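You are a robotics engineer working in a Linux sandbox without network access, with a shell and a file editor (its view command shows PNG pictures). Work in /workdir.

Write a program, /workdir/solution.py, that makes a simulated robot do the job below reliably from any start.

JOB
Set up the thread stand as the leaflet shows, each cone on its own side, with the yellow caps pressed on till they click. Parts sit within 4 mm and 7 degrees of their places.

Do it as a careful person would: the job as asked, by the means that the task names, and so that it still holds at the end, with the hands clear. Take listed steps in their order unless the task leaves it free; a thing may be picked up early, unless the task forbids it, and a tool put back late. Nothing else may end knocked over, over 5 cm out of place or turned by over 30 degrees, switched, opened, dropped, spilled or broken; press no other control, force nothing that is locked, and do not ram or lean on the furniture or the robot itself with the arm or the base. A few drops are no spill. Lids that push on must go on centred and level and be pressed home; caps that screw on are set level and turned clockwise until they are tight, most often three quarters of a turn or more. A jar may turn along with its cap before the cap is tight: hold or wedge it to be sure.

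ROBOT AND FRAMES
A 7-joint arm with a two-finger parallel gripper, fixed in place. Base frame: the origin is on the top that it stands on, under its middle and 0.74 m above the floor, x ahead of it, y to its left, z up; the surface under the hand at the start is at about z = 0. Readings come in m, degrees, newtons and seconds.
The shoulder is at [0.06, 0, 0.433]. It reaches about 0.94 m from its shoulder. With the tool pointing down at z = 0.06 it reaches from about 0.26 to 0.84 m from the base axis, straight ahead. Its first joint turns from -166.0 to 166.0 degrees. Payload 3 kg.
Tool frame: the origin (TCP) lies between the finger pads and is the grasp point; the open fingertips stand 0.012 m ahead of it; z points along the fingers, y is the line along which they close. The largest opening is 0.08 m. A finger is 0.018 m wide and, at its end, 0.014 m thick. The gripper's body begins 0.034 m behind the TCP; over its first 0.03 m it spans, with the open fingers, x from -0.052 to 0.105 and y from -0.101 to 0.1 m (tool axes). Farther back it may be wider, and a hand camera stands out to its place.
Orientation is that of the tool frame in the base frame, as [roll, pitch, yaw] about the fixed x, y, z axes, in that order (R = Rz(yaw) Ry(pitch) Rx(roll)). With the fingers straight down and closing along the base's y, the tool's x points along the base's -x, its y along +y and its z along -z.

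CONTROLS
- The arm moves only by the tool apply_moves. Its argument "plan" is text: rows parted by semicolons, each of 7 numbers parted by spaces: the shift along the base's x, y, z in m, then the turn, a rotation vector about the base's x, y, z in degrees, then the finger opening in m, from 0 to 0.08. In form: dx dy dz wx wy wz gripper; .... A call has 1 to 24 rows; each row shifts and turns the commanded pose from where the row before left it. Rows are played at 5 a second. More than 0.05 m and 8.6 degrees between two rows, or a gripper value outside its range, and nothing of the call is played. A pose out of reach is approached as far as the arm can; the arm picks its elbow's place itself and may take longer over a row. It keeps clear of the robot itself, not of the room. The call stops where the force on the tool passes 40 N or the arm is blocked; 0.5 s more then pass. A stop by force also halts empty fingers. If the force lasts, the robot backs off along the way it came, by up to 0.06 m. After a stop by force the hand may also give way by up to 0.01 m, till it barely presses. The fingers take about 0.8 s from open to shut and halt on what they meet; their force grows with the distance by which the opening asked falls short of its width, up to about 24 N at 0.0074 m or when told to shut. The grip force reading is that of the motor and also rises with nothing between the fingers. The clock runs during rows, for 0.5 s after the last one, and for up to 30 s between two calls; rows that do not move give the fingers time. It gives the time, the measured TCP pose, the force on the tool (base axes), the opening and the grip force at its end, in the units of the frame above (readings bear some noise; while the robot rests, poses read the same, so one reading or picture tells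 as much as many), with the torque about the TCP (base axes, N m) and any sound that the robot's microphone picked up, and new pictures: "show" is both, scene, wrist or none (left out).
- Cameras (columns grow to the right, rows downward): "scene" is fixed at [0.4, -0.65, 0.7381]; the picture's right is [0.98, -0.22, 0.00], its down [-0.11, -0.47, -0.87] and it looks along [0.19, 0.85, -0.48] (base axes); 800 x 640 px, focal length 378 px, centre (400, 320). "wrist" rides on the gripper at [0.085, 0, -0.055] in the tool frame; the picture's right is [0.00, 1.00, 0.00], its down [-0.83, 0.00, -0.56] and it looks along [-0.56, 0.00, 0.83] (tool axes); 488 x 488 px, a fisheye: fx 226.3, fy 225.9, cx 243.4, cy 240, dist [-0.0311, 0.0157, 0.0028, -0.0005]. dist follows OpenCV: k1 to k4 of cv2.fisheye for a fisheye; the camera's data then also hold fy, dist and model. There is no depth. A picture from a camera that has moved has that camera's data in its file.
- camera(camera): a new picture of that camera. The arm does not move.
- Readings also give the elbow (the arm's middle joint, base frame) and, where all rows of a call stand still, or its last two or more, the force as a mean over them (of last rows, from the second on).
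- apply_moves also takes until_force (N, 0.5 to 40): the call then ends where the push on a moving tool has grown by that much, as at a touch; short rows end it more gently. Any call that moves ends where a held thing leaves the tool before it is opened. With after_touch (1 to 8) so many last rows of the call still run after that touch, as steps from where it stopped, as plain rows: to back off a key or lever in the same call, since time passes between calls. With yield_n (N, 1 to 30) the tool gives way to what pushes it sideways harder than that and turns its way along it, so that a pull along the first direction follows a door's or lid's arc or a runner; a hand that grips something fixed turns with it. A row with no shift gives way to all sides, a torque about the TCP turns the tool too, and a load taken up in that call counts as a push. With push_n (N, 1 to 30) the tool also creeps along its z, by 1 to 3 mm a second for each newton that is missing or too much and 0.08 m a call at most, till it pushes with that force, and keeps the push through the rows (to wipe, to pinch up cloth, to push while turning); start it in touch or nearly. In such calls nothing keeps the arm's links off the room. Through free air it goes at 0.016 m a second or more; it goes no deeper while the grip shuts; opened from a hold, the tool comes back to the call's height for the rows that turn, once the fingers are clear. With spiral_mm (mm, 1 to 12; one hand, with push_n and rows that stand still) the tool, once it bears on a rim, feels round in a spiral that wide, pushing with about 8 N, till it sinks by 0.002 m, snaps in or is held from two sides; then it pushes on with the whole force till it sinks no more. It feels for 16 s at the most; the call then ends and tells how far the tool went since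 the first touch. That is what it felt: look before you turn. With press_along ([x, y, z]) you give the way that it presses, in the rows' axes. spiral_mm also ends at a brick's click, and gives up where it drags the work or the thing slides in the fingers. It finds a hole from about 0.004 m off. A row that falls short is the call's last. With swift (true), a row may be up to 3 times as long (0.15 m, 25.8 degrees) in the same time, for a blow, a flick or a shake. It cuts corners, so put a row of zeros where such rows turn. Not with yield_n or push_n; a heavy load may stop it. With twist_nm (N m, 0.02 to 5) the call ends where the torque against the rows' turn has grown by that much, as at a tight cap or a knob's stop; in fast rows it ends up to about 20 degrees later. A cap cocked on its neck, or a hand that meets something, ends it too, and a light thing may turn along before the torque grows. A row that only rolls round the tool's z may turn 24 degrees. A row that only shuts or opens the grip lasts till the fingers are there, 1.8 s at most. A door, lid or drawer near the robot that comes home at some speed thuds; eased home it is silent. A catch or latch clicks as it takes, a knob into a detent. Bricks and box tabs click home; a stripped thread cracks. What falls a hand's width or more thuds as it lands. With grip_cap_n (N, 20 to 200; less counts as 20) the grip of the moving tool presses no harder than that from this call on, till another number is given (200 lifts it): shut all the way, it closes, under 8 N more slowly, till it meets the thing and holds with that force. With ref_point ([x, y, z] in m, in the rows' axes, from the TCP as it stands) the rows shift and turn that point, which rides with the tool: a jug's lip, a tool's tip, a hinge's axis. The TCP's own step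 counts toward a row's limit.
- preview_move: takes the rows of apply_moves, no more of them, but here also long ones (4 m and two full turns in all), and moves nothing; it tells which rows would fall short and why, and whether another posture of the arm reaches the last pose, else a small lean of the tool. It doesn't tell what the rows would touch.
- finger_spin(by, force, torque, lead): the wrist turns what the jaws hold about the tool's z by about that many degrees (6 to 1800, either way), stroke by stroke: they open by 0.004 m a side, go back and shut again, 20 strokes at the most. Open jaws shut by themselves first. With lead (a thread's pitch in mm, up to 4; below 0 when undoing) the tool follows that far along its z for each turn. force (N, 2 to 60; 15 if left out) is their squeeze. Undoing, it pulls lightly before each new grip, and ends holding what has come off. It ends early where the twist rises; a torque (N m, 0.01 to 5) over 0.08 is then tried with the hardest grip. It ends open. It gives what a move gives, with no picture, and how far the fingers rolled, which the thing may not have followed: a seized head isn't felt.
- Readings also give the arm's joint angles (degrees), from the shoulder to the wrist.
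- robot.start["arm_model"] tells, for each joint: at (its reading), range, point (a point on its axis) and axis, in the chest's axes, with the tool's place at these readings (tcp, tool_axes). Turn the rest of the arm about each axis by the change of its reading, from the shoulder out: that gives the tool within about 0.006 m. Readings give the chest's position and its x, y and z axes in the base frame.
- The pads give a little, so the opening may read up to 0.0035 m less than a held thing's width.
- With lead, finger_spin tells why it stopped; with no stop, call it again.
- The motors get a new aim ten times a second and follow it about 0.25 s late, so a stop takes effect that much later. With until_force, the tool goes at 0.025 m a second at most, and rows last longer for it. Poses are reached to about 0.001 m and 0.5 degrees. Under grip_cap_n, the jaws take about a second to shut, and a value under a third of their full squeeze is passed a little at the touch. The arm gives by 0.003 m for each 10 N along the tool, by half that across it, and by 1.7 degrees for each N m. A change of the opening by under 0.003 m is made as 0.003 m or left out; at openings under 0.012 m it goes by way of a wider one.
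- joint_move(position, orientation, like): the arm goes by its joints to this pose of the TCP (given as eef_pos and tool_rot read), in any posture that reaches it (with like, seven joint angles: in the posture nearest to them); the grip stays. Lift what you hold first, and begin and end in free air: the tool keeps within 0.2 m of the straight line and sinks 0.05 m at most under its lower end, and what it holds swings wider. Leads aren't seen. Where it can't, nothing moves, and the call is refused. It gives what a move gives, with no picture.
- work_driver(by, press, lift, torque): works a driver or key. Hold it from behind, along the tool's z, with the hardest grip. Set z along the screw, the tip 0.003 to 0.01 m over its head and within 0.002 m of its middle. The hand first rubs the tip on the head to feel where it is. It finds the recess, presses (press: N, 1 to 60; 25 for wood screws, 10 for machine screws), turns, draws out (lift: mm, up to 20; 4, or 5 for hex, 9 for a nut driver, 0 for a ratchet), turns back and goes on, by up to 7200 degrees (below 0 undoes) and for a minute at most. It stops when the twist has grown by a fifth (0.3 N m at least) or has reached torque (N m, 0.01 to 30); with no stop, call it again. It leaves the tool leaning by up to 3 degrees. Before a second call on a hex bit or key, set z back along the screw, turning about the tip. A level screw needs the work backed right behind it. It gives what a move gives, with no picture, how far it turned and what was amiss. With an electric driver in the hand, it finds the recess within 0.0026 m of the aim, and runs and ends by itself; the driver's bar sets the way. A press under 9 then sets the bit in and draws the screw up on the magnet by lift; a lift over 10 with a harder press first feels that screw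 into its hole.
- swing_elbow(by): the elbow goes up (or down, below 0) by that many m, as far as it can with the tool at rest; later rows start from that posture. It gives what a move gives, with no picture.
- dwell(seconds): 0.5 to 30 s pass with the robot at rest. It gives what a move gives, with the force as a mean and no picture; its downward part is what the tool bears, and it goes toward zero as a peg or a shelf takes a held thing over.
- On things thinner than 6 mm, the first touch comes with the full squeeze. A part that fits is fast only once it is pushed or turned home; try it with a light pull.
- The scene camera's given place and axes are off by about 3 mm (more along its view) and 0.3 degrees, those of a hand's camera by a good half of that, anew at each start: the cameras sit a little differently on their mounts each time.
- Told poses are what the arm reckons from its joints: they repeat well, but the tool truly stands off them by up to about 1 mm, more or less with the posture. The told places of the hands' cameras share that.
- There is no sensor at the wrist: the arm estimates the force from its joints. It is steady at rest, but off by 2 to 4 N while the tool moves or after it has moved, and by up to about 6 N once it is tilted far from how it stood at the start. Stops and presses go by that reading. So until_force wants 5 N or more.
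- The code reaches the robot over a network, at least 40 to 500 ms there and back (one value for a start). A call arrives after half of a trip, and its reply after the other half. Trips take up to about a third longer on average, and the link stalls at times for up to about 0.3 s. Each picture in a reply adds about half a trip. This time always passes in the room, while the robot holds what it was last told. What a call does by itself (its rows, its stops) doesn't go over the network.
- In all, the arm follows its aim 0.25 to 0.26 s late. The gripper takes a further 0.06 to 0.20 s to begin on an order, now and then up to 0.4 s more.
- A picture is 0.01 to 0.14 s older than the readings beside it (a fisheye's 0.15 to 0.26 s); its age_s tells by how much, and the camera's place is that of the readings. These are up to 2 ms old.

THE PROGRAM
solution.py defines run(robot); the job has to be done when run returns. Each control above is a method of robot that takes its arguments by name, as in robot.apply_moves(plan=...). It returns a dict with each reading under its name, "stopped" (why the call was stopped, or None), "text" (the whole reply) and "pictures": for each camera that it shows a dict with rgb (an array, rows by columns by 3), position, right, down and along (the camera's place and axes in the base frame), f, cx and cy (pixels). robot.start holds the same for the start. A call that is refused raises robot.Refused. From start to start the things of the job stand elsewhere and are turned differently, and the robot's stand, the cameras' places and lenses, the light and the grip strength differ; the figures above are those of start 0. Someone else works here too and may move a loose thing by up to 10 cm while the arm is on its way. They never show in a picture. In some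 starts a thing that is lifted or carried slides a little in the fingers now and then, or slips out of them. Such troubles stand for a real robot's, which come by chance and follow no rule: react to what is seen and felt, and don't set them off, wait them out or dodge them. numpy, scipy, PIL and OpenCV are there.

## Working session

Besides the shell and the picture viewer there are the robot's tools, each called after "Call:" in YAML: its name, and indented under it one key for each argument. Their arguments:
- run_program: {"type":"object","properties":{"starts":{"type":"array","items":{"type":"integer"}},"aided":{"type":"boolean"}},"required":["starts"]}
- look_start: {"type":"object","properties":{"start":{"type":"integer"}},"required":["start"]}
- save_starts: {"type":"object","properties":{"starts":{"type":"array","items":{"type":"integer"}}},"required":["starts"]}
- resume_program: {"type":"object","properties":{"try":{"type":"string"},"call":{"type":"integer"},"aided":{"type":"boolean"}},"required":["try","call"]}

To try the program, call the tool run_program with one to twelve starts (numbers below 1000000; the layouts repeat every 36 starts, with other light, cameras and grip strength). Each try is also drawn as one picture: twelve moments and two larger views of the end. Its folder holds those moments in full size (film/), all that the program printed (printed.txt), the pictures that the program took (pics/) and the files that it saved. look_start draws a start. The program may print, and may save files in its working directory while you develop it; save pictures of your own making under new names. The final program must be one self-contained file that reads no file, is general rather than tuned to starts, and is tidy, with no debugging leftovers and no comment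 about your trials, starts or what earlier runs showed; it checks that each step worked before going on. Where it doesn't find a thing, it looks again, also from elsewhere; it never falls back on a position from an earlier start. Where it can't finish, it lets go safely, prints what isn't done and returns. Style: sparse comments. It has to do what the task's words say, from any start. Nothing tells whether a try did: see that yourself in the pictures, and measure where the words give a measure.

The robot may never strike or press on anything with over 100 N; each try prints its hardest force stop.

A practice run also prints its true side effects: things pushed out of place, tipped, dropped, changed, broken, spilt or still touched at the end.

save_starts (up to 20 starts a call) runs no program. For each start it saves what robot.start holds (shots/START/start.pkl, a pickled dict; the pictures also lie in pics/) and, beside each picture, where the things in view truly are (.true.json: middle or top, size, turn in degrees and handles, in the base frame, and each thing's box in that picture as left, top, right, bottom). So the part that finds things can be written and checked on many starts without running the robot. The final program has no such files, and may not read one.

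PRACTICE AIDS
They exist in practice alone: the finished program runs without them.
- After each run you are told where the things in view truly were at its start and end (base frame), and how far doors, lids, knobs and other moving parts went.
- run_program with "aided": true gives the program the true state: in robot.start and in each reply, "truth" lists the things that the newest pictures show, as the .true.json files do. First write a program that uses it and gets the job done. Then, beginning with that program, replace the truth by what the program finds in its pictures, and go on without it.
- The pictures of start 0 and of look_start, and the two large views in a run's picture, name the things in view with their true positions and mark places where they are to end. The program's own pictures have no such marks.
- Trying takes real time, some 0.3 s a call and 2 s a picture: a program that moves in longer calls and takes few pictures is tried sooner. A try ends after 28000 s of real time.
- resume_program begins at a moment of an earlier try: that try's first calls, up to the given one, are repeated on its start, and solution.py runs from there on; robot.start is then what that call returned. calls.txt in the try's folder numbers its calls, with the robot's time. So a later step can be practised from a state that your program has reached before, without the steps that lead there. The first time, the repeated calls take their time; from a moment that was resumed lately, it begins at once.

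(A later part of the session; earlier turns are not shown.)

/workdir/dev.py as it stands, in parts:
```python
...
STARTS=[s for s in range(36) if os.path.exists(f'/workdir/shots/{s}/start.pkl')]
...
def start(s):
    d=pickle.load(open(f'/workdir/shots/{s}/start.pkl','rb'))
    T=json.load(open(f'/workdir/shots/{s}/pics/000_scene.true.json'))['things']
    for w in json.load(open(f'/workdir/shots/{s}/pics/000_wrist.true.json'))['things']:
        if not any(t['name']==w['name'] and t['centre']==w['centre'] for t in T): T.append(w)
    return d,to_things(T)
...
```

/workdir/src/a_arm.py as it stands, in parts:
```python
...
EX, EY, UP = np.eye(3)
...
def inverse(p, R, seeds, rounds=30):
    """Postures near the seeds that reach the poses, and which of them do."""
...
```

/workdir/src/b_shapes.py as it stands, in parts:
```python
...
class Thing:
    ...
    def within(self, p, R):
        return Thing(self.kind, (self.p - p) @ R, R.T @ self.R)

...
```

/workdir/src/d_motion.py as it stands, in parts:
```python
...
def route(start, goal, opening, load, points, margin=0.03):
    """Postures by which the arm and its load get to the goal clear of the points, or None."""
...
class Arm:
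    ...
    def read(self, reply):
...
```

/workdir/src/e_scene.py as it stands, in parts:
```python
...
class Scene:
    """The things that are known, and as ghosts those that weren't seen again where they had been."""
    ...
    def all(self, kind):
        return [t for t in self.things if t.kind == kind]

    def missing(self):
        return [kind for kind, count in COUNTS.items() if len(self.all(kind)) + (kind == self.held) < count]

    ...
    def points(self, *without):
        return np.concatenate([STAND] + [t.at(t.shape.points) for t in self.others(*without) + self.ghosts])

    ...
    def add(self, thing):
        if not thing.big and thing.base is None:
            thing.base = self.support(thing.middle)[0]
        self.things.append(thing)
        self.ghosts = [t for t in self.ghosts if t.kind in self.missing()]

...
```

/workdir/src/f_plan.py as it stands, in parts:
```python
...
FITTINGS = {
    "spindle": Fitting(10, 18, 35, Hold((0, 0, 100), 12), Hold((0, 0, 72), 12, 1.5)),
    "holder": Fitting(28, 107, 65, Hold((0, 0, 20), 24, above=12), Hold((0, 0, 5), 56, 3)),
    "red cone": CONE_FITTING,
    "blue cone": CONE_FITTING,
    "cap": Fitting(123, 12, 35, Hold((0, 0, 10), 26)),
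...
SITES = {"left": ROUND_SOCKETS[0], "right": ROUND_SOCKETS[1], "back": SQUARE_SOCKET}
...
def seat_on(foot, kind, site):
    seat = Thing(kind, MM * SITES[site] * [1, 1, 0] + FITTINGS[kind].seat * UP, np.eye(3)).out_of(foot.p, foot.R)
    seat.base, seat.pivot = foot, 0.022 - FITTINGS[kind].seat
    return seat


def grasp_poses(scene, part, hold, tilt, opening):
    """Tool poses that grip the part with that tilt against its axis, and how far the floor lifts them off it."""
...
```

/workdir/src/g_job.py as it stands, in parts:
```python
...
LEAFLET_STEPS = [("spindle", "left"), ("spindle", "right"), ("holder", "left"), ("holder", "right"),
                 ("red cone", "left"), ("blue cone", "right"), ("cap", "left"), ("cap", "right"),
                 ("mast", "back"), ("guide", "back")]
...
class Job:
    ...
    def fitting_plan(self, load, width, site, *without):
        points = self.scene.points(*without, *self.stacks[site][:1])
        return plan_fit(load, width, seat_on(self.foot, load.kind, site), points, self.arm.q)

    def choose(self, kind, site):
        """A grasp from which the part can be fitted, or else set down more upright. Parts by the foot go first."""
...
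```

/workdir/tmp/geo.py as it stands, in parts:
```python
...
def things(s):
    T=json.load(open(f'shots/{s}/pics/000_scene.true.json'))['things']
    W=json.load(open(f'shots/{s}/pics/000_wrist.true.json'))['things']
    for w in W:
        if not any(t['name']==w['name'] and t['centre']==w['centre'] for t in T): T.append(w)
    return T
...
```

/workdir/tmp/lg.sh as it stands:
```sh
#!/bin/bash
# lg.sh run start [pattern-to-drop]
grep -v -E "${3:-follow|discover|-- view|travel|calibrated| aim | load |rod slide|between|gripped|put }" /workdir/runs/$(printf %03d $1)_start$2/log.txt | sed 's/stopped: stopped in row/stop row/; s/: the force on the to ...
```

```bash
cd /workdir; tmp/lg.sh 15 0 | head -150
```

```text
  56.1 c21 mount [-0.46 -1.05 -0.03 -0.01 -0.22  0.18]
  56.1 c21 pick spindle cost 0.36 tilt 0.0 hold [  0.   0. 100.] 0.036000000000000004 lean 2
  76.8 c32    held spindle 0.65 err  -0.4   0.6   0.3 lean 0.7/0
  83.3 c36    held spindle 0.39 err  -0.0   0.3   0.0 lean 0.2/0
  86.0 c38    held spindle 0.36 err   0.0   0.6  -0.1 lean 0.3/0
  89.2 c40 peck [0. 0. 0.] 10.5 of 18 [-0.8  0.9  2.9]
  90.7 c41    stop row 3 (touch)
  90.7 c41 down 0.3 short 0 [-2.2 -0.6  3.4]
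  98.2 c47    on site spindle 0.38 err   0.2   0.6  -1.2 lean 0.3/0 -0.7
  98.2 c47 pick spindle cost 0.33 tilt 0.0 hold [  0.   0. 100.] 0.036000000000000004 lean 2
 117.1 c58    held spindle 0.57 err   0.5   0.1   0.2 lean 0.9/0
 124.1 c61    held spindle 0.49 err   0.2   1.1  -0.6 lean 0.4/1
 126.8 c63    held spindle 0.50 err  -0.1   0.5  -0.6 lean 0.5/1
 129.9 c65 peck [0. 0. 0.] 9.8 of 18 [-2.6  0.6  2.1]
 131.5 c66    stop row 3 (touch)
 131.5 c66 down -0.5 short 0 [-1.6 -0.9  5.2]
 139.0 c72    on site spindle 0.42 err  -0.0   1.0  -1.0 lean 1.1/0 -0.5
 139.0 c72 pick holder cost 0.18 tilt 0.0 hold [ 0.  0. 20.] 0.048 lean 0
 157.0 c83    held holder 0.67 err   0.3  -0.5   0.1 lean 0.1/0
 161.5 c86    held holder 0.72 err  -0.0  -0.2   0.6 lean 0.2/0
 165.5 c88    held holder 0.69 err  -0.0   0.3  -0.1 lean 0.1/0
 168.8 c90 peck [0. 0. 0.] 99.4 of 107 [-0.2  1.5  2.4]
 171.6 c91 down 52.3 short 52 [-1.7 -0.3  1.5]
 179.1 c97    on site holder 0.91 err   0.5  -0.6   0.9 lean 0.5/0 0.9
 179.1 c97 pick holder cost 0.29 tilt 0.0 hold [ 0.  0. 20.] 0.048 lean 0
 196.9 c107    held holder 0.68 err  -0.4   0.2   0.1 lean 0.1/0
 203.8 c111    held holder 0.74 err   0.3   0.6  -0.3 lean 0.3/0
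 207.8 c113    held holder 0.72 err   0.4   0.7  -0.1 lean 0.1/0
 211.1 c115 peck [0. 0. 0.] 99.2 of 107 [-1.8 -0.3  1.4]
 213.9 c116 down 52.1 short 52 [-1.2  0.1  2.7]
 221.4 c122    on site holder 0.89 err  -0.1   0.3   0.5 lean 0.6/0 0.5
 221.4 c122 pick red cone cost 1.18 tilt 0.0 hold [ 0.  0. 66.] 0.066 lean 0
 238.5 c132    held red cone 0.76 err  -0.1   0.0  -0.2 lean 0.6/0
 243.8 c135    held red cone 0.77 err  -0.2   0.7  -0.3 lean 0.2/1
 247.8 c137    held red cone 0.77 err  -0.1   0.5  -0.3 lean 0.2/1
 251.1 c139 peck [0. 0. 0.] 89.2 of 97 [-1.5 -1.1  1.4]
 255.9 c140    stop row 19 (touch)
 255.9 c140 down -0.0 short 0 [-1.2 -0.7  1.3]
 263.2 c146    on site red cone 0.86 err   0.2   0.4  -0.7 lean 1.0/0 -0.6
 263.2 c146 pick blue cone cost 0.58 tilt 0.0 hold [ 0.  0. 66.] 0.066 lean 0
 271.7 c151    MOVED blue thread cone [0.35, 0.192, 0.044] -78.0 -> [0.31, 0.152, 0.044] -77.0 tilt 0 tcp [0.35  0.192 0.115]
 271.7 c151 TROUBLE the blue cone isn't where it was [0.35  0.192 0.115]
 312.1 c170 pick blue cone cost 1.4 tilt 15.0 hold [ 0.  0. 66.] 0.066 lean 0
 334.1 c181    held blue cone 0.74 err  -0.3  -0.1  -0.3 lean 0.5/0
 337.3 c183    held blue cone 0.70 err  -0.2   0.1  -0.3 lean 0.2/1
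 341.3 c185    held blue cone 0.71 err  -0.2   0.4  -0.0 lean 0.3/1
 344.7 c187 peck [0. 0. 0.] 89.4 of 97 [-4.1  1.3  1.2]
 349.4 c188    stop row 19 (touch)
 349.4 c188 down 0.0 short 0 [-0.5  0.3 -0.1]
 356.8 c194    on site blue cone 0.84 err   0.2   0.1  -0.2 lean 0.9/0 -0.2
 356.8 c194 pick cap cost 1.65 tilt 15.0 hold [ 0.  0. 10.] 0.05 lean 0
 374.5 c205    held cap 0.91 err   0.0  -0.3  -0.3 lean 0.1/0
 379.3 c208    held cap 0.87 err   0.1   0.3  -0.7 lean 0.2/0
 382.1 c210    held cap 0.85 err  -0.2  -0.2  -0.6 lean 0.3/0
 385.5 c212 peck [0. 0. 0.] 3.9 of 12 [-1.6  1.1  2. ]
 389.4 c213    SOUND heard: snap
 389.4 c213 pressed 137.4 [-1.9 -0.6 24.6] 1
 397.8 c220    on site cap 0.95 err  -0.1   0.2  -0.5 lean 0.3/0 0.1
 397.8 c220 pick cap cost 2.51 tilt 0.0 hold [ 0.  0. 10.] 0.05 lean 0
 417.3 c231    held cap 0.70 err  -0.2  -0.3   0.2 lean 0.2/0
 425.9 c235    held cap 0.84 err  -0.5  -0.5  -0.0 lean 0.2/0
 428.7 c237    held cap 0.86 err  -0.2  -0.5   0.0 lean 0.2/0
 432.1 c239 peck [0. 0. 0.] 3.6 of 12 [-0.3  1.6  2.1]
 436.2 c240    stop row 16 (touch)
 436.2 c240    SOUND heard: snap
 436.2 c240 pressed 135.4 [0.5 0.8 6.2] 2
 444.4 c247    on site cap 0.84 err  -0.2   0.8  -2.4 lean 0.7/0 -1.8
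 444.4 c247 pick mast cost 0.19 tilt 0.0 hold [  0.   0. 146.] 0.036000000000000004 lean 1
 461.1 c257    held mast 0.76 err  -0.6  -1.6  -0.3 yaw  0.2 lean 0.1/0
 464.3 c259    held mast 0.47 err  -0.3  -1.7  -0.4 yaw -0.5 lean 0.3/0
 467.1 c261    held mast 0.40 err   0.3  -1.4   0.3 yaw -0.5 lean 0.2/0
 470.5 c263 peck [0. 0. 0.] 18.1 of 26 [-0.3 -0.7  1.4]
 472.4 c264    stop row 5 (touch)
 472.4 c264 down 0.5 short 0 [-1.  -1.1  2.7]
 480.0 c270    on site mast 0.40 err   0.1  -0.7  -1.0 yaw  0.7 lean 0.2/0 -0.5
 480.0 c270 pick guide cost 3.41 tilt 15.0 hold [ 0.  0. 10.] 0.044 lean 0
 497.6 c280    held guide 0.51 err   0.2   0.3  -0.5 yaw  0.4 lean 1.4/0
 504.9 c284    held guide 0.52 err  -0.6   0.5   0.2 yaw  0.3 lean 0.5/1
 507.9 c286    held guide 0.56 err   0.1   0.7   1.1 yaw  0.3 lean 0.2/1
 511.4 c288 peck [0. 0. 0.] 10.4 of 18 [-1.2  0.4  0.8]
 513.0 c289    stop row 3 (touch)
 513.0 c289 down 0.4 short 0 [-1.6 -0.2  2.2]
 520.5 c295    on site guide 0.65 err  -0.9  -0.3   2.1 yaw -0.5 lean 1.7/3 0.3
 533.0 c301 END cpu 30
```

View /workdir/runs/015_start0/film.png

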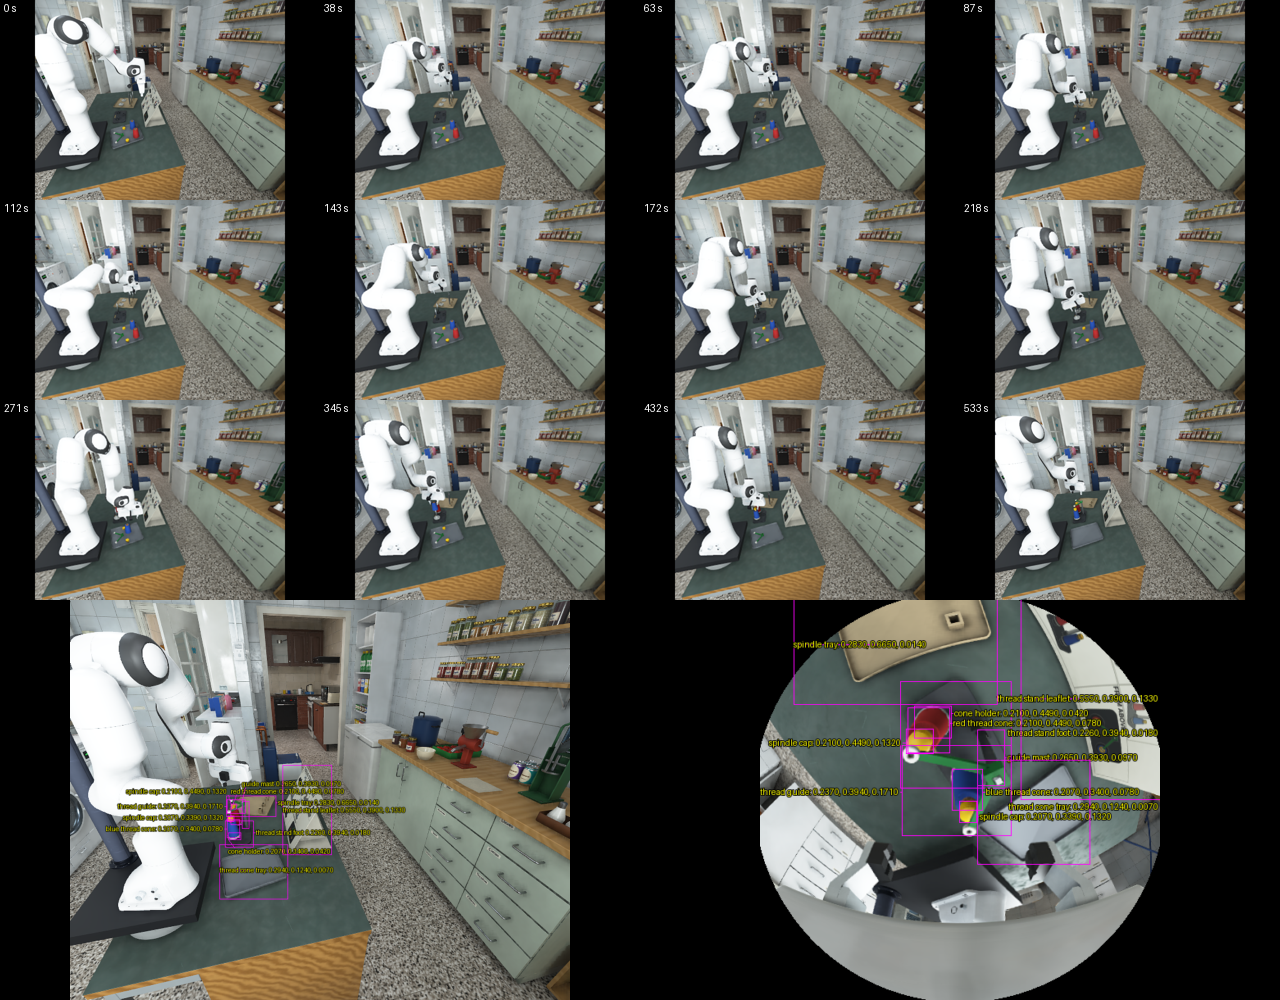

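```bash
cd /workdir; cp -r src tmp/src_v2a; cat > tmp/t5.py <<'E'
exec(open('dev.py').read())
import sys
class FakeArm: q=np.array([0,0,0,120,0,60,0.])
for s in ([int(a) for a in sys.argv[1:]] or STARTS):
    d,T=start(s); j=Job.__new__(Job); j.arm=FakeArm(); j.scene=Scene(); j.stacks={x:[] for x in SITES}; j.load=None
    for t in sorted(T,key=lambda t:not t.big): j.scene.add(t)
    if j.scene.missing(): print(s,'missing',j.scene.missing())
    out=[]; t0=time.time()
    for kind,site in LEAFLET_STEPS:
        if not j.scene.all('foot'): break
        try:
            g=j.choose(kind,site); part=g.part
            r1=route(j.arm.q,g.posture,.08,None,j.scene.points())
            p,R,_=(v[g.number] for v in grasp_poses(j.scene,part,g.hold,g.tilt,g.opening)); load=part.within(p,R); j.scene.things.remove(part)
            q2,ok=inverse((p+.05*UP)[None],R[None],g.posture[None]); j.arm.q=q2[0]
            pl=j.fitting_plan(load,g.hold.width,site); r2=route(q2[0],pl.posture,g.hold.width,load,j.scene.points()) if np.isfinite(pl.cost) else None
            if np.isfinite(pl.cost): j.arm.q=pl.posture
            out.append('%s:%d%s/%.1f/%s%s'%(kind[:2],g.tilt,'*'*(g.hold is not FITTINGS[kind].holds[0]),g.cost,len(r1) if r1 else 'X',len(r2) if r2 else 'X'))
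        except Trouble as e: out.append(kind+':NONE')
        seat=seat_on(j.foot,kind,site); seat.fitted=True; j.stacks[site].append(seat); j.scene.things.append(seat)
    print(s,' '.join(out),'%.0fs'%(time.time()-t0),flush=True)
E
time python3 tmp/t5.py
```

```text
0 missing ['spindle tray']
0 sp:0/0.3/23 sp:0/0.3/33 ho:0/0.2/22 ho:0/0.3/13 re:0/1.2/13 bl:0/0.6/11 ca:15/1.8/12 ca:0/2.5/33 ma:0/0.1/11 gu:15*/3.4/23 3s
1 sp:0/0.3/13 sp:0/0.2/22 ho:0/0.4/22 ho:-15/1.3/22 re:-30/1.9/12 bl:0/0.3/11 ca:0/0.4/12 ca:30/5.7/22 ma:0/0.2/11 gu:0/0.3/22 3s
2 missing ['leaflet', 'spindle tray', 'cone tray']
2 sp:0/0.3/13 sp:0/0.2/22 ho:-15/2.5/32 ho:-15/3.0/22 re:0/0.3/11 bl:0/0.2/11 ca:0/0.6/12 ca:0/0.7/22 ma:0/0.1/11 gu:0/0.3/22 2s
3 missing ['spindle tray', 'cone tray']
3 sp:60/3.3/12 sp:45/3.4/12 ho:0/1.5/23 ho:-15/1.7/12 re:-15/1.2/11 bl:0/0.2/11 ca:0/0.5/13 ca:30/6.1/22 ma:15/1.7/11 gu:0/0.2/12 4s
4 sp:15/1.3/13 sp:15/1.3/22 ho:30/2.4/32 ho:0/3.0/24 re:0/0.2/11 bl:0/0.2/11 ca:0/0.4/12 ca:-15/1.3/21 ma:0/0.8/11 gu:0/0.3/22 4s
5 missing ['spindle tray']
5 sp:0/0.3/22 sp:0/0.2/33 ho:0/0.1/23 ho:0/0.2/23 re:-15/1.4/12 bl:0/0.6/12 ca:0/1.3/13 ca:0/2.8/33 ma:0/0.1/11 gu:30/3.4/33 3s
6 sp:0/0.2/13 sp:-15/1.1/32 ho:0/0.2/33 ho:0/0.6/13 re:-15/1.4/13 bl:0/0.4/12 ca:0/0.8/12 ca:0/2.8/33 ma:0/0.1/11 gu:15/2.0/33 4s
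7 missing ['leaflet', 'cone tray']
7 sp:0/0.3/13 sp:-30/2.5/33 ho:0/0.3/33 ho:-15/1.1/12 re:-15/1.5/12 bl:0/0.5/12 ca:0/1.2/13 ca:30/2.3/22 ma:0/0.1/11 gu:30*/2.9/13 3s
8 missing ['cone tray']
8 sp:0/1.3/12 sp:-15/1.4/22 ho:-15/2.0/33 ho:30/2.5/22 re:-15/1.1/12 bl:0/0.3/11 ca:0/0.6/12 ca:-15/1.5/21 ma:0/0.3/11 gu:0/0.3/22 3s
9 sp:45/3.6/12 sp:45/3.1/12 ho:0/1.5/23 ho:-15/1.5/12 re:-15/1.1/11 bl:0/0.2/11 ca:0/0.6/12 ca:30/3.1/22 ma:15/1.6/11 gu:0/0.2/22 3s
10 missing ['spindle tray']
10 sp:0/0.3/13 sp:-15/1.1/32 ho:0/0.3/32 ho:0/0.4/13 re:0/1.7/12 bl:0/0.7/12 ca:15/1.6/12 ca:0/3.1/33 ma:0/0.2/11 gu:30/2.4/33 4s
11 missing ['spindle tray']
11 sp:0/1.2/13 sp:-30/2.3/33 ho:0/0.3/32 ho:-15/1.0/12 re:0/0.7/12 bl:0/0.1/12 ca:0/0.4/12 ca:15/2.1/23 ma:0/0.1/12 gu:15/1.6/22 4s
12 missing ['cone tray']
12 sp:0/1.2/12 sp:-15/1.4/22 ho:-15/1.8/33 ho:30/2.1/22 re:-15/1.0/11 bl:0/0.2/11 ca:0/0.5/12 ca:30/2.8/22 ma:0/0.3/11 gu:0/0.3/22 3s
13 missing ['spindle tray']
13 sp:0/0.3/13 sp:-15/1.3/32 ho:0/0.2/32 ho:-15/1.0/13 re:0/0.4/12 bl:0/0.1/12 ca:0/0.3/13 ca:15/1.9/33 ma:0/0.1/11 gu:0/1.4/23 3s
14 missing ['spindle tray']
14 sp:0/0.3/13 sp:-15/1.1/32 ho:0/0.2/22 ho:0/1.3/12 re:0/0.3/13 bl:0/0.1/12 ca:0/0.5/13 ca:15/1.9/22 ma:0/0.1/11 gu:15/1.8/33 3s
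15 missing ['cone tray']
15 sp:60/3.4/12 sp:45/3.5/13 ho:0/1.5/23 ho:15/1.6/13 re:-15/1.0/11 bl:0/0.2/11 ca:0/0.5/13 ca:30/2.5/22 ma:-15/1.7/21 gu:0/0.4/22 4s
16 sp:0/0.9/13 sp:-30/2.2/23 ho:0/0.3/32 ho:-15/1.0/12 re:0/0.6/12 bl:0/0.1/11 ca:0/0.4/13 ca:15/2.0/23 ma:0/0.2/11 gu:15/1.6/33 3s
17 sp:0/0.3/13 sp:-15/1.0/32 ho:0/0.2/23 ho:0/0.2/23 re:0/0.4/12 bl:0/0.1/12 ca:0/0.3/13 ca:15/1.9/33 ma:0/0.1/11 gu:15/1.6/33 3s
18 missing ['leaflet', 'spindle tray', 'cone tray']
18 sp:0/0.3/13 sp:30/2.7/32 ho:0/0.2/32 ho:-30/2.0/22 re:0/0.6/12 bl:0/0.1/11 ca:0/0.5/12 ca:15/1.8/12 ma:0/0.1/12 gu:0/1.3/23 3s
19 missing ['spindle tray']
19 sp:0/0.3/13 sp:-30/2.5/33 ho:0/0.3/33 ho:-15/1.5/23 re:0/1.0/12 bl:0/0.1/12 ca:0/0.3/12 ca:15/2.0/22 ma:0/0.1/11 gu:0/1.6/23 4s
20 missing ['cone tray']
20 sp:45/3.1/12 sp:-45/3.2/12 ho:-15/1.3/21 ho:0/1.5/23 re:0/0.2/11 bl:0/0.2/11 ca:0/0.5/12 ca:-15/1.6/11 ma:15/1.3/13 gu:0/0.2/12 3s
21 missing ['leaflet', 'cone tray']
21 sp:-45/3.1/12 sp:-45/2.7/23 ho:0/1.5/23 ho:0/1.3/12 re:0/0.2/12 bl:0/0.2/11 ca:0/0.5/12 ca:30/3.1/22 ma:-30/2.3/32 gu:-15/1.1/22 3s
22 sp:60/4.6/12 sp:60/6.3/23 ho:15/1.5/33 ho:-30/2.5/13 re:0/0.4/11 bl:0/0.2/11 ca:0/0.7/12 ca:30/3.1/12 ma:15/1.5/11 gu:0/0.2/12 5s
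23 missing ['cone tray']
23 sp:60/3.3/12 sp:45/3.4/13 ho:0/1.5/23 ho:15/1.6/12 re:-15/1.0/11 bl:0/0.2/11 ca:0/0.5/12 ca:30/3.1/22 ma:15/1.5/12 gu:0/0.3/12 4s
24 missing ['spindle tray']
24 sp:0/0.3/13 sp:0/0.3/32 ho:0/0.1/22 ho:0/0.2/23 re:0/0.2/13 bl:0/0.1/12 ca:0/0.3/13 ca:0/1.6/22 ma:0/0.2/11 gu:0/0.9/22 2s
25 missing ['leaflet', 'cone tray']
25 sp:45/3.8/12 sp:45/3.2/13 ho:15/1.5/32 ho:0/1.4/23 re:0/0.5/11 bl:0/0.2/11 ca:0/0.5/12 ca:30/2.5/22 ma:-15/1.9/21 gu:0/0.4/22 4s
26 missing ['leaflet', 'spindle tray']
26 sp:-30/2.7/13 sp:-15/3.8/32 ho:0/0.3/32 ho:-15/1.0/12 re:0/1.0/13 bl:0/0.2/12 ca:0/0.8/12 ca:0/2.4/33 ma:0/0.2/11 gu:15/2.0/33 3s
27 missing ['spindle tray', 'cone tray']
27 sp:45/3.8/12 sp:45/3.2/13 ho:15/1.5/32 ho:0/1.5/23 re:-15/1.0/11 bl:0/0.2/11 ca:0/0.5/12 ca:30/7.5/22 ma:15/1.7/11 gu:0/0.4/12 4s
28 missing ['leaflet', 'cone tray']
28 sp:0/0.3/12 sp:-15/1.0/22 ho:0/0.2/21 ho:0/0.2/12 re:0/1.6/12 bl:0/0.3/12 ca:0/1.3/13 ca:15/2.4/22 ma:0/0.1/11 gu:15/2.1/32 2s
29 missing ['spindle tray', 'cone tray']
29 sp:30/2.7/13 sp:-45/2.9/13 ho:0/1.6/33 ho:0/1.5/13 re:0/0.2/11 bl:0/0.2/11 ca:0/0.5/12 ca:-15/1.4/21 ma:30/3.0/31 gu:0/0.3/12 4s
30 sp:0/0.3/22 sp:0/0.2/33 ho:0/0.2/22 ho:0/0.2/12 re:15/1.5/12 bl:0/1.1/11 ca:15/1.8/12 ca:45/3.5/33 ma:0/0.1/11 gu:30*/3.2/23 3s
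31 missing ['spindle tray']
31 sp:0/0.3/13 sp:-30/2.5/23 ho:0/0.3/32 ho:-15/1.1/23 re:0/0.2/13 bl:0/0.1/12 ca:0/0.8/13 ca:0/1.6/22 ma:0/0.2/11 gu:15/2.0/13 4s
32 missing ['leaflet']
32 sp:0/0.2/12 sp:0/0.2/33 ho:0/0.2/32 ho:0/0.2/23 re:15/1.7/13 bl:0/0.9/12 ca:0/1.6/12 ca:45/3.5/33 ma:0/0.1/11 gu:30/2.1/22 3s
33 missing ['spindle tray']
33 sp:0/0.3/22 sp:-15/1.1/32 ho:0/0.2/32 ho:0/0.2/12 re:-15/1.4/12 bl:0/0.6/12 ca:0/1.2/13 ca:0/3.0/23 ma:0/0.2/11 gu:30/3.3/33 3s
35 missing ['leaflet', 'cone tray']
35 sp:0/0.2/12 sp:0/0.2/33 ho:0/0.1/23 ho:0/0.2/22 re:0/0.2/13 bl:0/0.2/11 ca:0/0.9/13 ca:15/1.4/22 ma:0/0.1/11 gu:15/1.7/13 2s
real	1m57.663s
user	3m32.251s
sys	0m0.247s
```

Call:
run_program:
  starts: [1,2,3,27,30,34]
  aided: true

```text
start 1: the program ran to its end; ended at 472 s after 280 calls; force stops 0; side effects: none; picture: runs/016_start1/film.png
truly, at the start (base frame, m): thread stand foot middle [0.511, 0.242, 0.018], turned -13.0 degrees; cone spindle middle [0.194, 0.376, 0.067], turned -6.0 degrees; cone holder middle [0.202, 0.259, 0.018], turned -6.0 degrees; red thread cone middle [0.82, 0.338, 0.044], turned 14.0 degrees; cone spindle middle [0.264, 0.369, 0.067], turned -6.0 degrees; cone holder middle [0.302, 0.249, 0.018], turned -6.0 degrees; blue thread cone middle [0.713, 0.311, 0.044], turned 14.0 degrees; guide mast middle [0.334, 0.361, 0.091], turned -6.0 degrees; thread guide middle [0.798, 0.201, 0.013], turned 14.0 degrees; spindle cap middle [0.712, 0.233, 0.013], turned 14.0 degrees; spindle cap middle [0.857, 0.27, 0.013], turned 14.0 degrees; thread stand leaflet middle [0.51, 0.555, 0.133], turned 0.0 degrees; spindle tray middle [0.257, 0.299, 0.014], turned -6.0 degrees; thread cone tray middle [0.783,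 0.257, 0.007], turned 14.0 degrees
truly, at the end (base frame, m): thread stand foot middle [0.511, 0.242, 0.018], turned -13.0 degrees; cone holder middle [0.561, 0.212, 0.042], turned -78.0 degrees; red thread cone middle [0.454, 0.237, 0.078], turned 167.0 degrees; cone holder middle [0.454, 0.236, 0.042], turned -19.0 degrees; blue thread cone middle [0.561, 0.212, 0.078], turned -14.0 degrees; guide mast middle [0.52, 0.281, 0.097], turned -12.0 degrees; thread guide middle [0.515, 0.253, 0.172], turned -12.0 degrees; spindle cap middle [0.454, 0.236, 0.132], turned -74.0 degrees; spindle cap middle [0.561, 0.211, 0.132], turned -44.0 degrees; thread stand leaflet middle [0.51, 0.555, 0.133], turned 0.0 degrees; thread cone tray middle [0.783, 0.257, 0.007], turned 14.0 degrees; spindle tray middle [0.257, 0.299, 0.014], turned -6.0 degrees
The thread stand is set up.

start 2: the program ran to its end; ended at 567 s after 304 calls; force stops 0; side effects: none; picture: runs/016_start2/film.png
truly, at the start (base frame, m): thread stand foot middle [0.417, 0.248, 0.018], turned -1.0 degrees; cone spindle middle [0.083, 0.383, 0.067], turned -9.0 degrees; cone holder middle [0.085, 0.267, 0.018], turned -9.0 degrees; red thread cone middle [0.718, 0.327, 0.044], turned -6.0 degrees; cone spindle middle [0.152, 0.373, 0.067], turned -9.0 degrees; cone holder middle [0.184, 0.251, 0.018], turned -9.0 degrees; blue thread cone middle [0.609, 0.338, 0.044], turned -6.0 degrees; guide mast middle [0.221, 0.362, 0.091], turned -9.0 degrees; thread guide middle [0.651, 0.205, 0.013], turned -6.0 degrees; spindle cap middle [0.582, 0.265, 0.013], turned -6.0 degrees; spindle cap middle [0.731, 0.25, 0.013], turned -6.0 degrees
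truly, at the end (base frame, m): thread stand foot middle [0.417, 0.248, 0.018], turned -1.0 degrees; cone holder middle [0.362, 0.231, 0.042], turned -70.0 degrees; red thread cone middle [0.362, 0.232, 0.078], turned -38.0 degrees; cone holder middle [0.472, 0.23, 0.042], turned -84.0 degrees; blue thread cone middle [0.472, 0.231, 0.078], turned 9.0 degrees; guide mast middle [0.418, 0.288, 0.097], turned -90.0 degrees; thread guide middle [0.418, 0.26, 0.172], turned 0.0 degrees; spindle cap middle [0.362, 0.232, 0.132], turned -3.0 degrees; spindle cap middle [0.472, 0.23, 0.132], turned -94.0 degrees; thread stand leaflet middle [0.41, 0.555, 0.133], turned 0.0 degrees; thread cone tray middle [0.657, 0.263, 0.007], turned -6.0 degrees; spindle tray middle [0.141, 0.303, 0.014], turned -9.0 degrees
mast, back: the mast didn't come along
The thread stand is set up.

start 3: the program ran to its end; ended at 525 s after 268 calls; force stops 0; side effects: none; picture: runs/016_start3/film.png
truly, at the start (base frame, m): thread stand foot middle [0.561, 0.169, 0.018], turned 65.0 degrees; cone spindle middle [0.226, 0.039, 0.067], turned 49.0 degrees; cone holder middle [0.325, -0.023, 0.018], turned 49.0 degrees; red thread cone middle [0.727, 0.479, 0.044], turned 31.0 degrees; cone spindle middle [0.272, 0.091, 0.067], turned 49.0 degrees; cone holder middle [0.392, 0.052, 0.018], turned 49.0 degrees; blue thread cone middle [0.633, 0.423, 0.044], turned 31.0 degrees; guide mast middle [0.319, 0.143, 0.091], turned 49.0 degrees; thread guide middle [0.745, 0.341, 0.013], turned 31.0 degrees; spindle cap middle [0.654, 0.348, 0.013], turned 31.0 degrees; spindle cap middle [0.783, 0.425, 0.013], turned 31.0 degrees; thread stand leaflet middle [0.313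, 0.393, 0.133], turned 44.0 degrees
truly, at the end (base frame, m): thread stand foot middle [0.561, 0.169, 0.018], turned 65.0 degrees; cone holder middle [0.6, 0.212, 0.042], turned 53.0 degrees; red thread cone middle [0.554, 0.112, 0.078], turned -24.0 degrees; cone holder middle [0.554, 0.112, 0.042], turned -4.0 degrees; blue thread cone middle [0.6, 0.211, 0.078], turned 21.0 degrees; guide mast middle [0.526, 0.186, 0.097], turned 66.0 degrees; thread guide middle [0.552, 0.174, 0.171], turned 66.0 degrees; spindle cap middle [0.554, 0.112, 0.132], turned 51.0 degrees; spindle cap middle [0.601, 0.211, 0.132], turned -130.0 degrees; thread cone tray middle [0.716, 0.391, 0.007], turned 31.0 degrees; thread stand leaflet middle [0.313, 0.393, 0.133], turned 44.0 degrees; spindle tray middle [0.325, 0.045, 0.014], turned 49.0 degrees
The thread stand is set up.

start 27: the program ran to its end; ended at 580 s after 297 calls; force stops 0; side effects: none; picture: runs/016_start27/film.png
truly, at the start (base frame, m): thread stand foot middle [0.532, 0.193, 0.018], turned 47.0 degrees; cone spindle middle [0.234, 0.014, 0.067], turned 42.0 degrees; cone holder middle [0.326, -0.059, 0.018], turned 42.0 degrees; red thread cone middle [0.703, 0.507, 0.044], turned 37.0 degrees; cone spindle middle [0.286, 0.06, 0.067], turned 42.0 degrees; cone holder middle [0.4, 0.008, 0.018], turned 42.0 degrees; blue thread cone middle [0.615, 0.441, 0.044], turned 37.0 degrees; guide mast middle [0.338, 0.107, 0.091], turned 42.0 degrees; thread guide middle [0.735, 0.371, 0.013], turned 37.0 degrees; spindle cap middle [0.644, 0.369, 0.013], turned 37.0 degrees; spindle cap middle [0.764, 0.459, 0.013], turned 37.0 degrees; thread stand leaflet middle [0.316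, 0.401, 0.133], turned 45.0 degrees
truly, at the end (base frame, m): thread stand foot middle [0.532, 0.193, 0.018], turned 47.0 degrees; cone holder middle [0.508, 0.141, 0.042], turned 75.0 degrees; red thread cone middle [0.509, 0.141, 0.078], turned -5.0 degrees; cone holder middle [0.583, 0.221, 0.042], turned 72.0 degrees; blue thread cone middle [0.583, 0.221, 0.078], turned 23.0 degrees; guide mast middle [0.504, 0.22, 0.097], turned 48.0 degrees; thread guide middle [0.526, 0.2, 0.171], turned 48.0 degrees; spindle cap middle [0.508, 0.141, 0.132], turned 22.0 degrees; spindle cap middle [0.583, 0.221, 0.132], turned -140.0 degrees; thread stand leaflet middle [0.316, 0.401, 0.133], turned 45.0 degrees; thread cone tray middle [0.701, 0.418, 0.007], turned 37.0 degrees; spindle tray middle [0.333, 0.008, 0.014], turned 42.0 degrees
holder, right: the holder isn't where it was
The thread stand is set up.

start 30: the program ran to its end; ended at 437 s after 279 calls; force stops 0; side effects: none; picture: runs/016_start30/film.png
truly, at the start (base frame, m): thread stand foot middle [0.266, 0.396, 0.018], turned -99.0 degrees; cone spindle middle [0.336, 0.726, 0.067], turned -85.0 degrees; cone holder middle [0.224, 0.696, 0.018], turned -85.0 degrees; red thread cone middle [0.337, 0.062, 0.044], turned -92.0 degrees; cone spindle middle [0.343, 0.657, 0.067], turned -85.0 degrees; cone holder middle [0.232, 0.597, 0.018], turned -85.0 degrees; blue thread cone middle [0.341, 0.172, 0.044], turned -92.0 degrees; guide mast middle [0.349, 0.587, 0.091], turned -85.0 degrees; thread guide middle [0.211, 0.121, 0.013], turned -92.0 degrees; spindle cap middle [0.266, 0.194, 0.013], turned -92.0 degrees; spindle cap middle [0.262, 0.044, 0.013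], turned -92.0 degrees; thread stand leaflet middle [0.555, 0.39, 0.133], turned -90.0 degrees; spindle tray middle [0.273, 0.65, 0.014], turned -85.0 degrees; thread cone tray middle [0.269, 0.119, 0.007], turned -92.0 degrees
truly, at the end (base frame, m): thread stand foot middle [0.266, 0.396, 0.018], turned -99.0 degrees; cone holder middle [0.239, 0.345, 0.042], turned -110.0 degrees; red thread cone middle [0.257, 0.454, 0.078], turned -41.0 degrees; cone holder middle [0.257, 0.454, 0.042], turned -94.0 degrees; blue thread cone middle [0.239, 0.346, 0.078], turned -57.0 degrees; guide mast middle [0.305, 0.39, 0.097], turned -99.0 degrees; thread guide middle [0.278, 0.394, 0.172], turned -99.0 degrees; spindle cap middle [0.257, 0.453, 0.132], turned -86.0 degrees; spindle cap middle [0.239, 0.345, 0.132], turned -101.0 degrees; thread stand leaflet middle [0.555, 0.39, 0.133], turned -90.0 degrees; spindle tray middle [0.273, 0.651, 0.014], turned -85.0 degrees; thread cone tray middle [0.269, 0.119, 0.007], turned -92.0 degrees
The thread stand is set up.

start 34: the simulator could not run this start; take another
```

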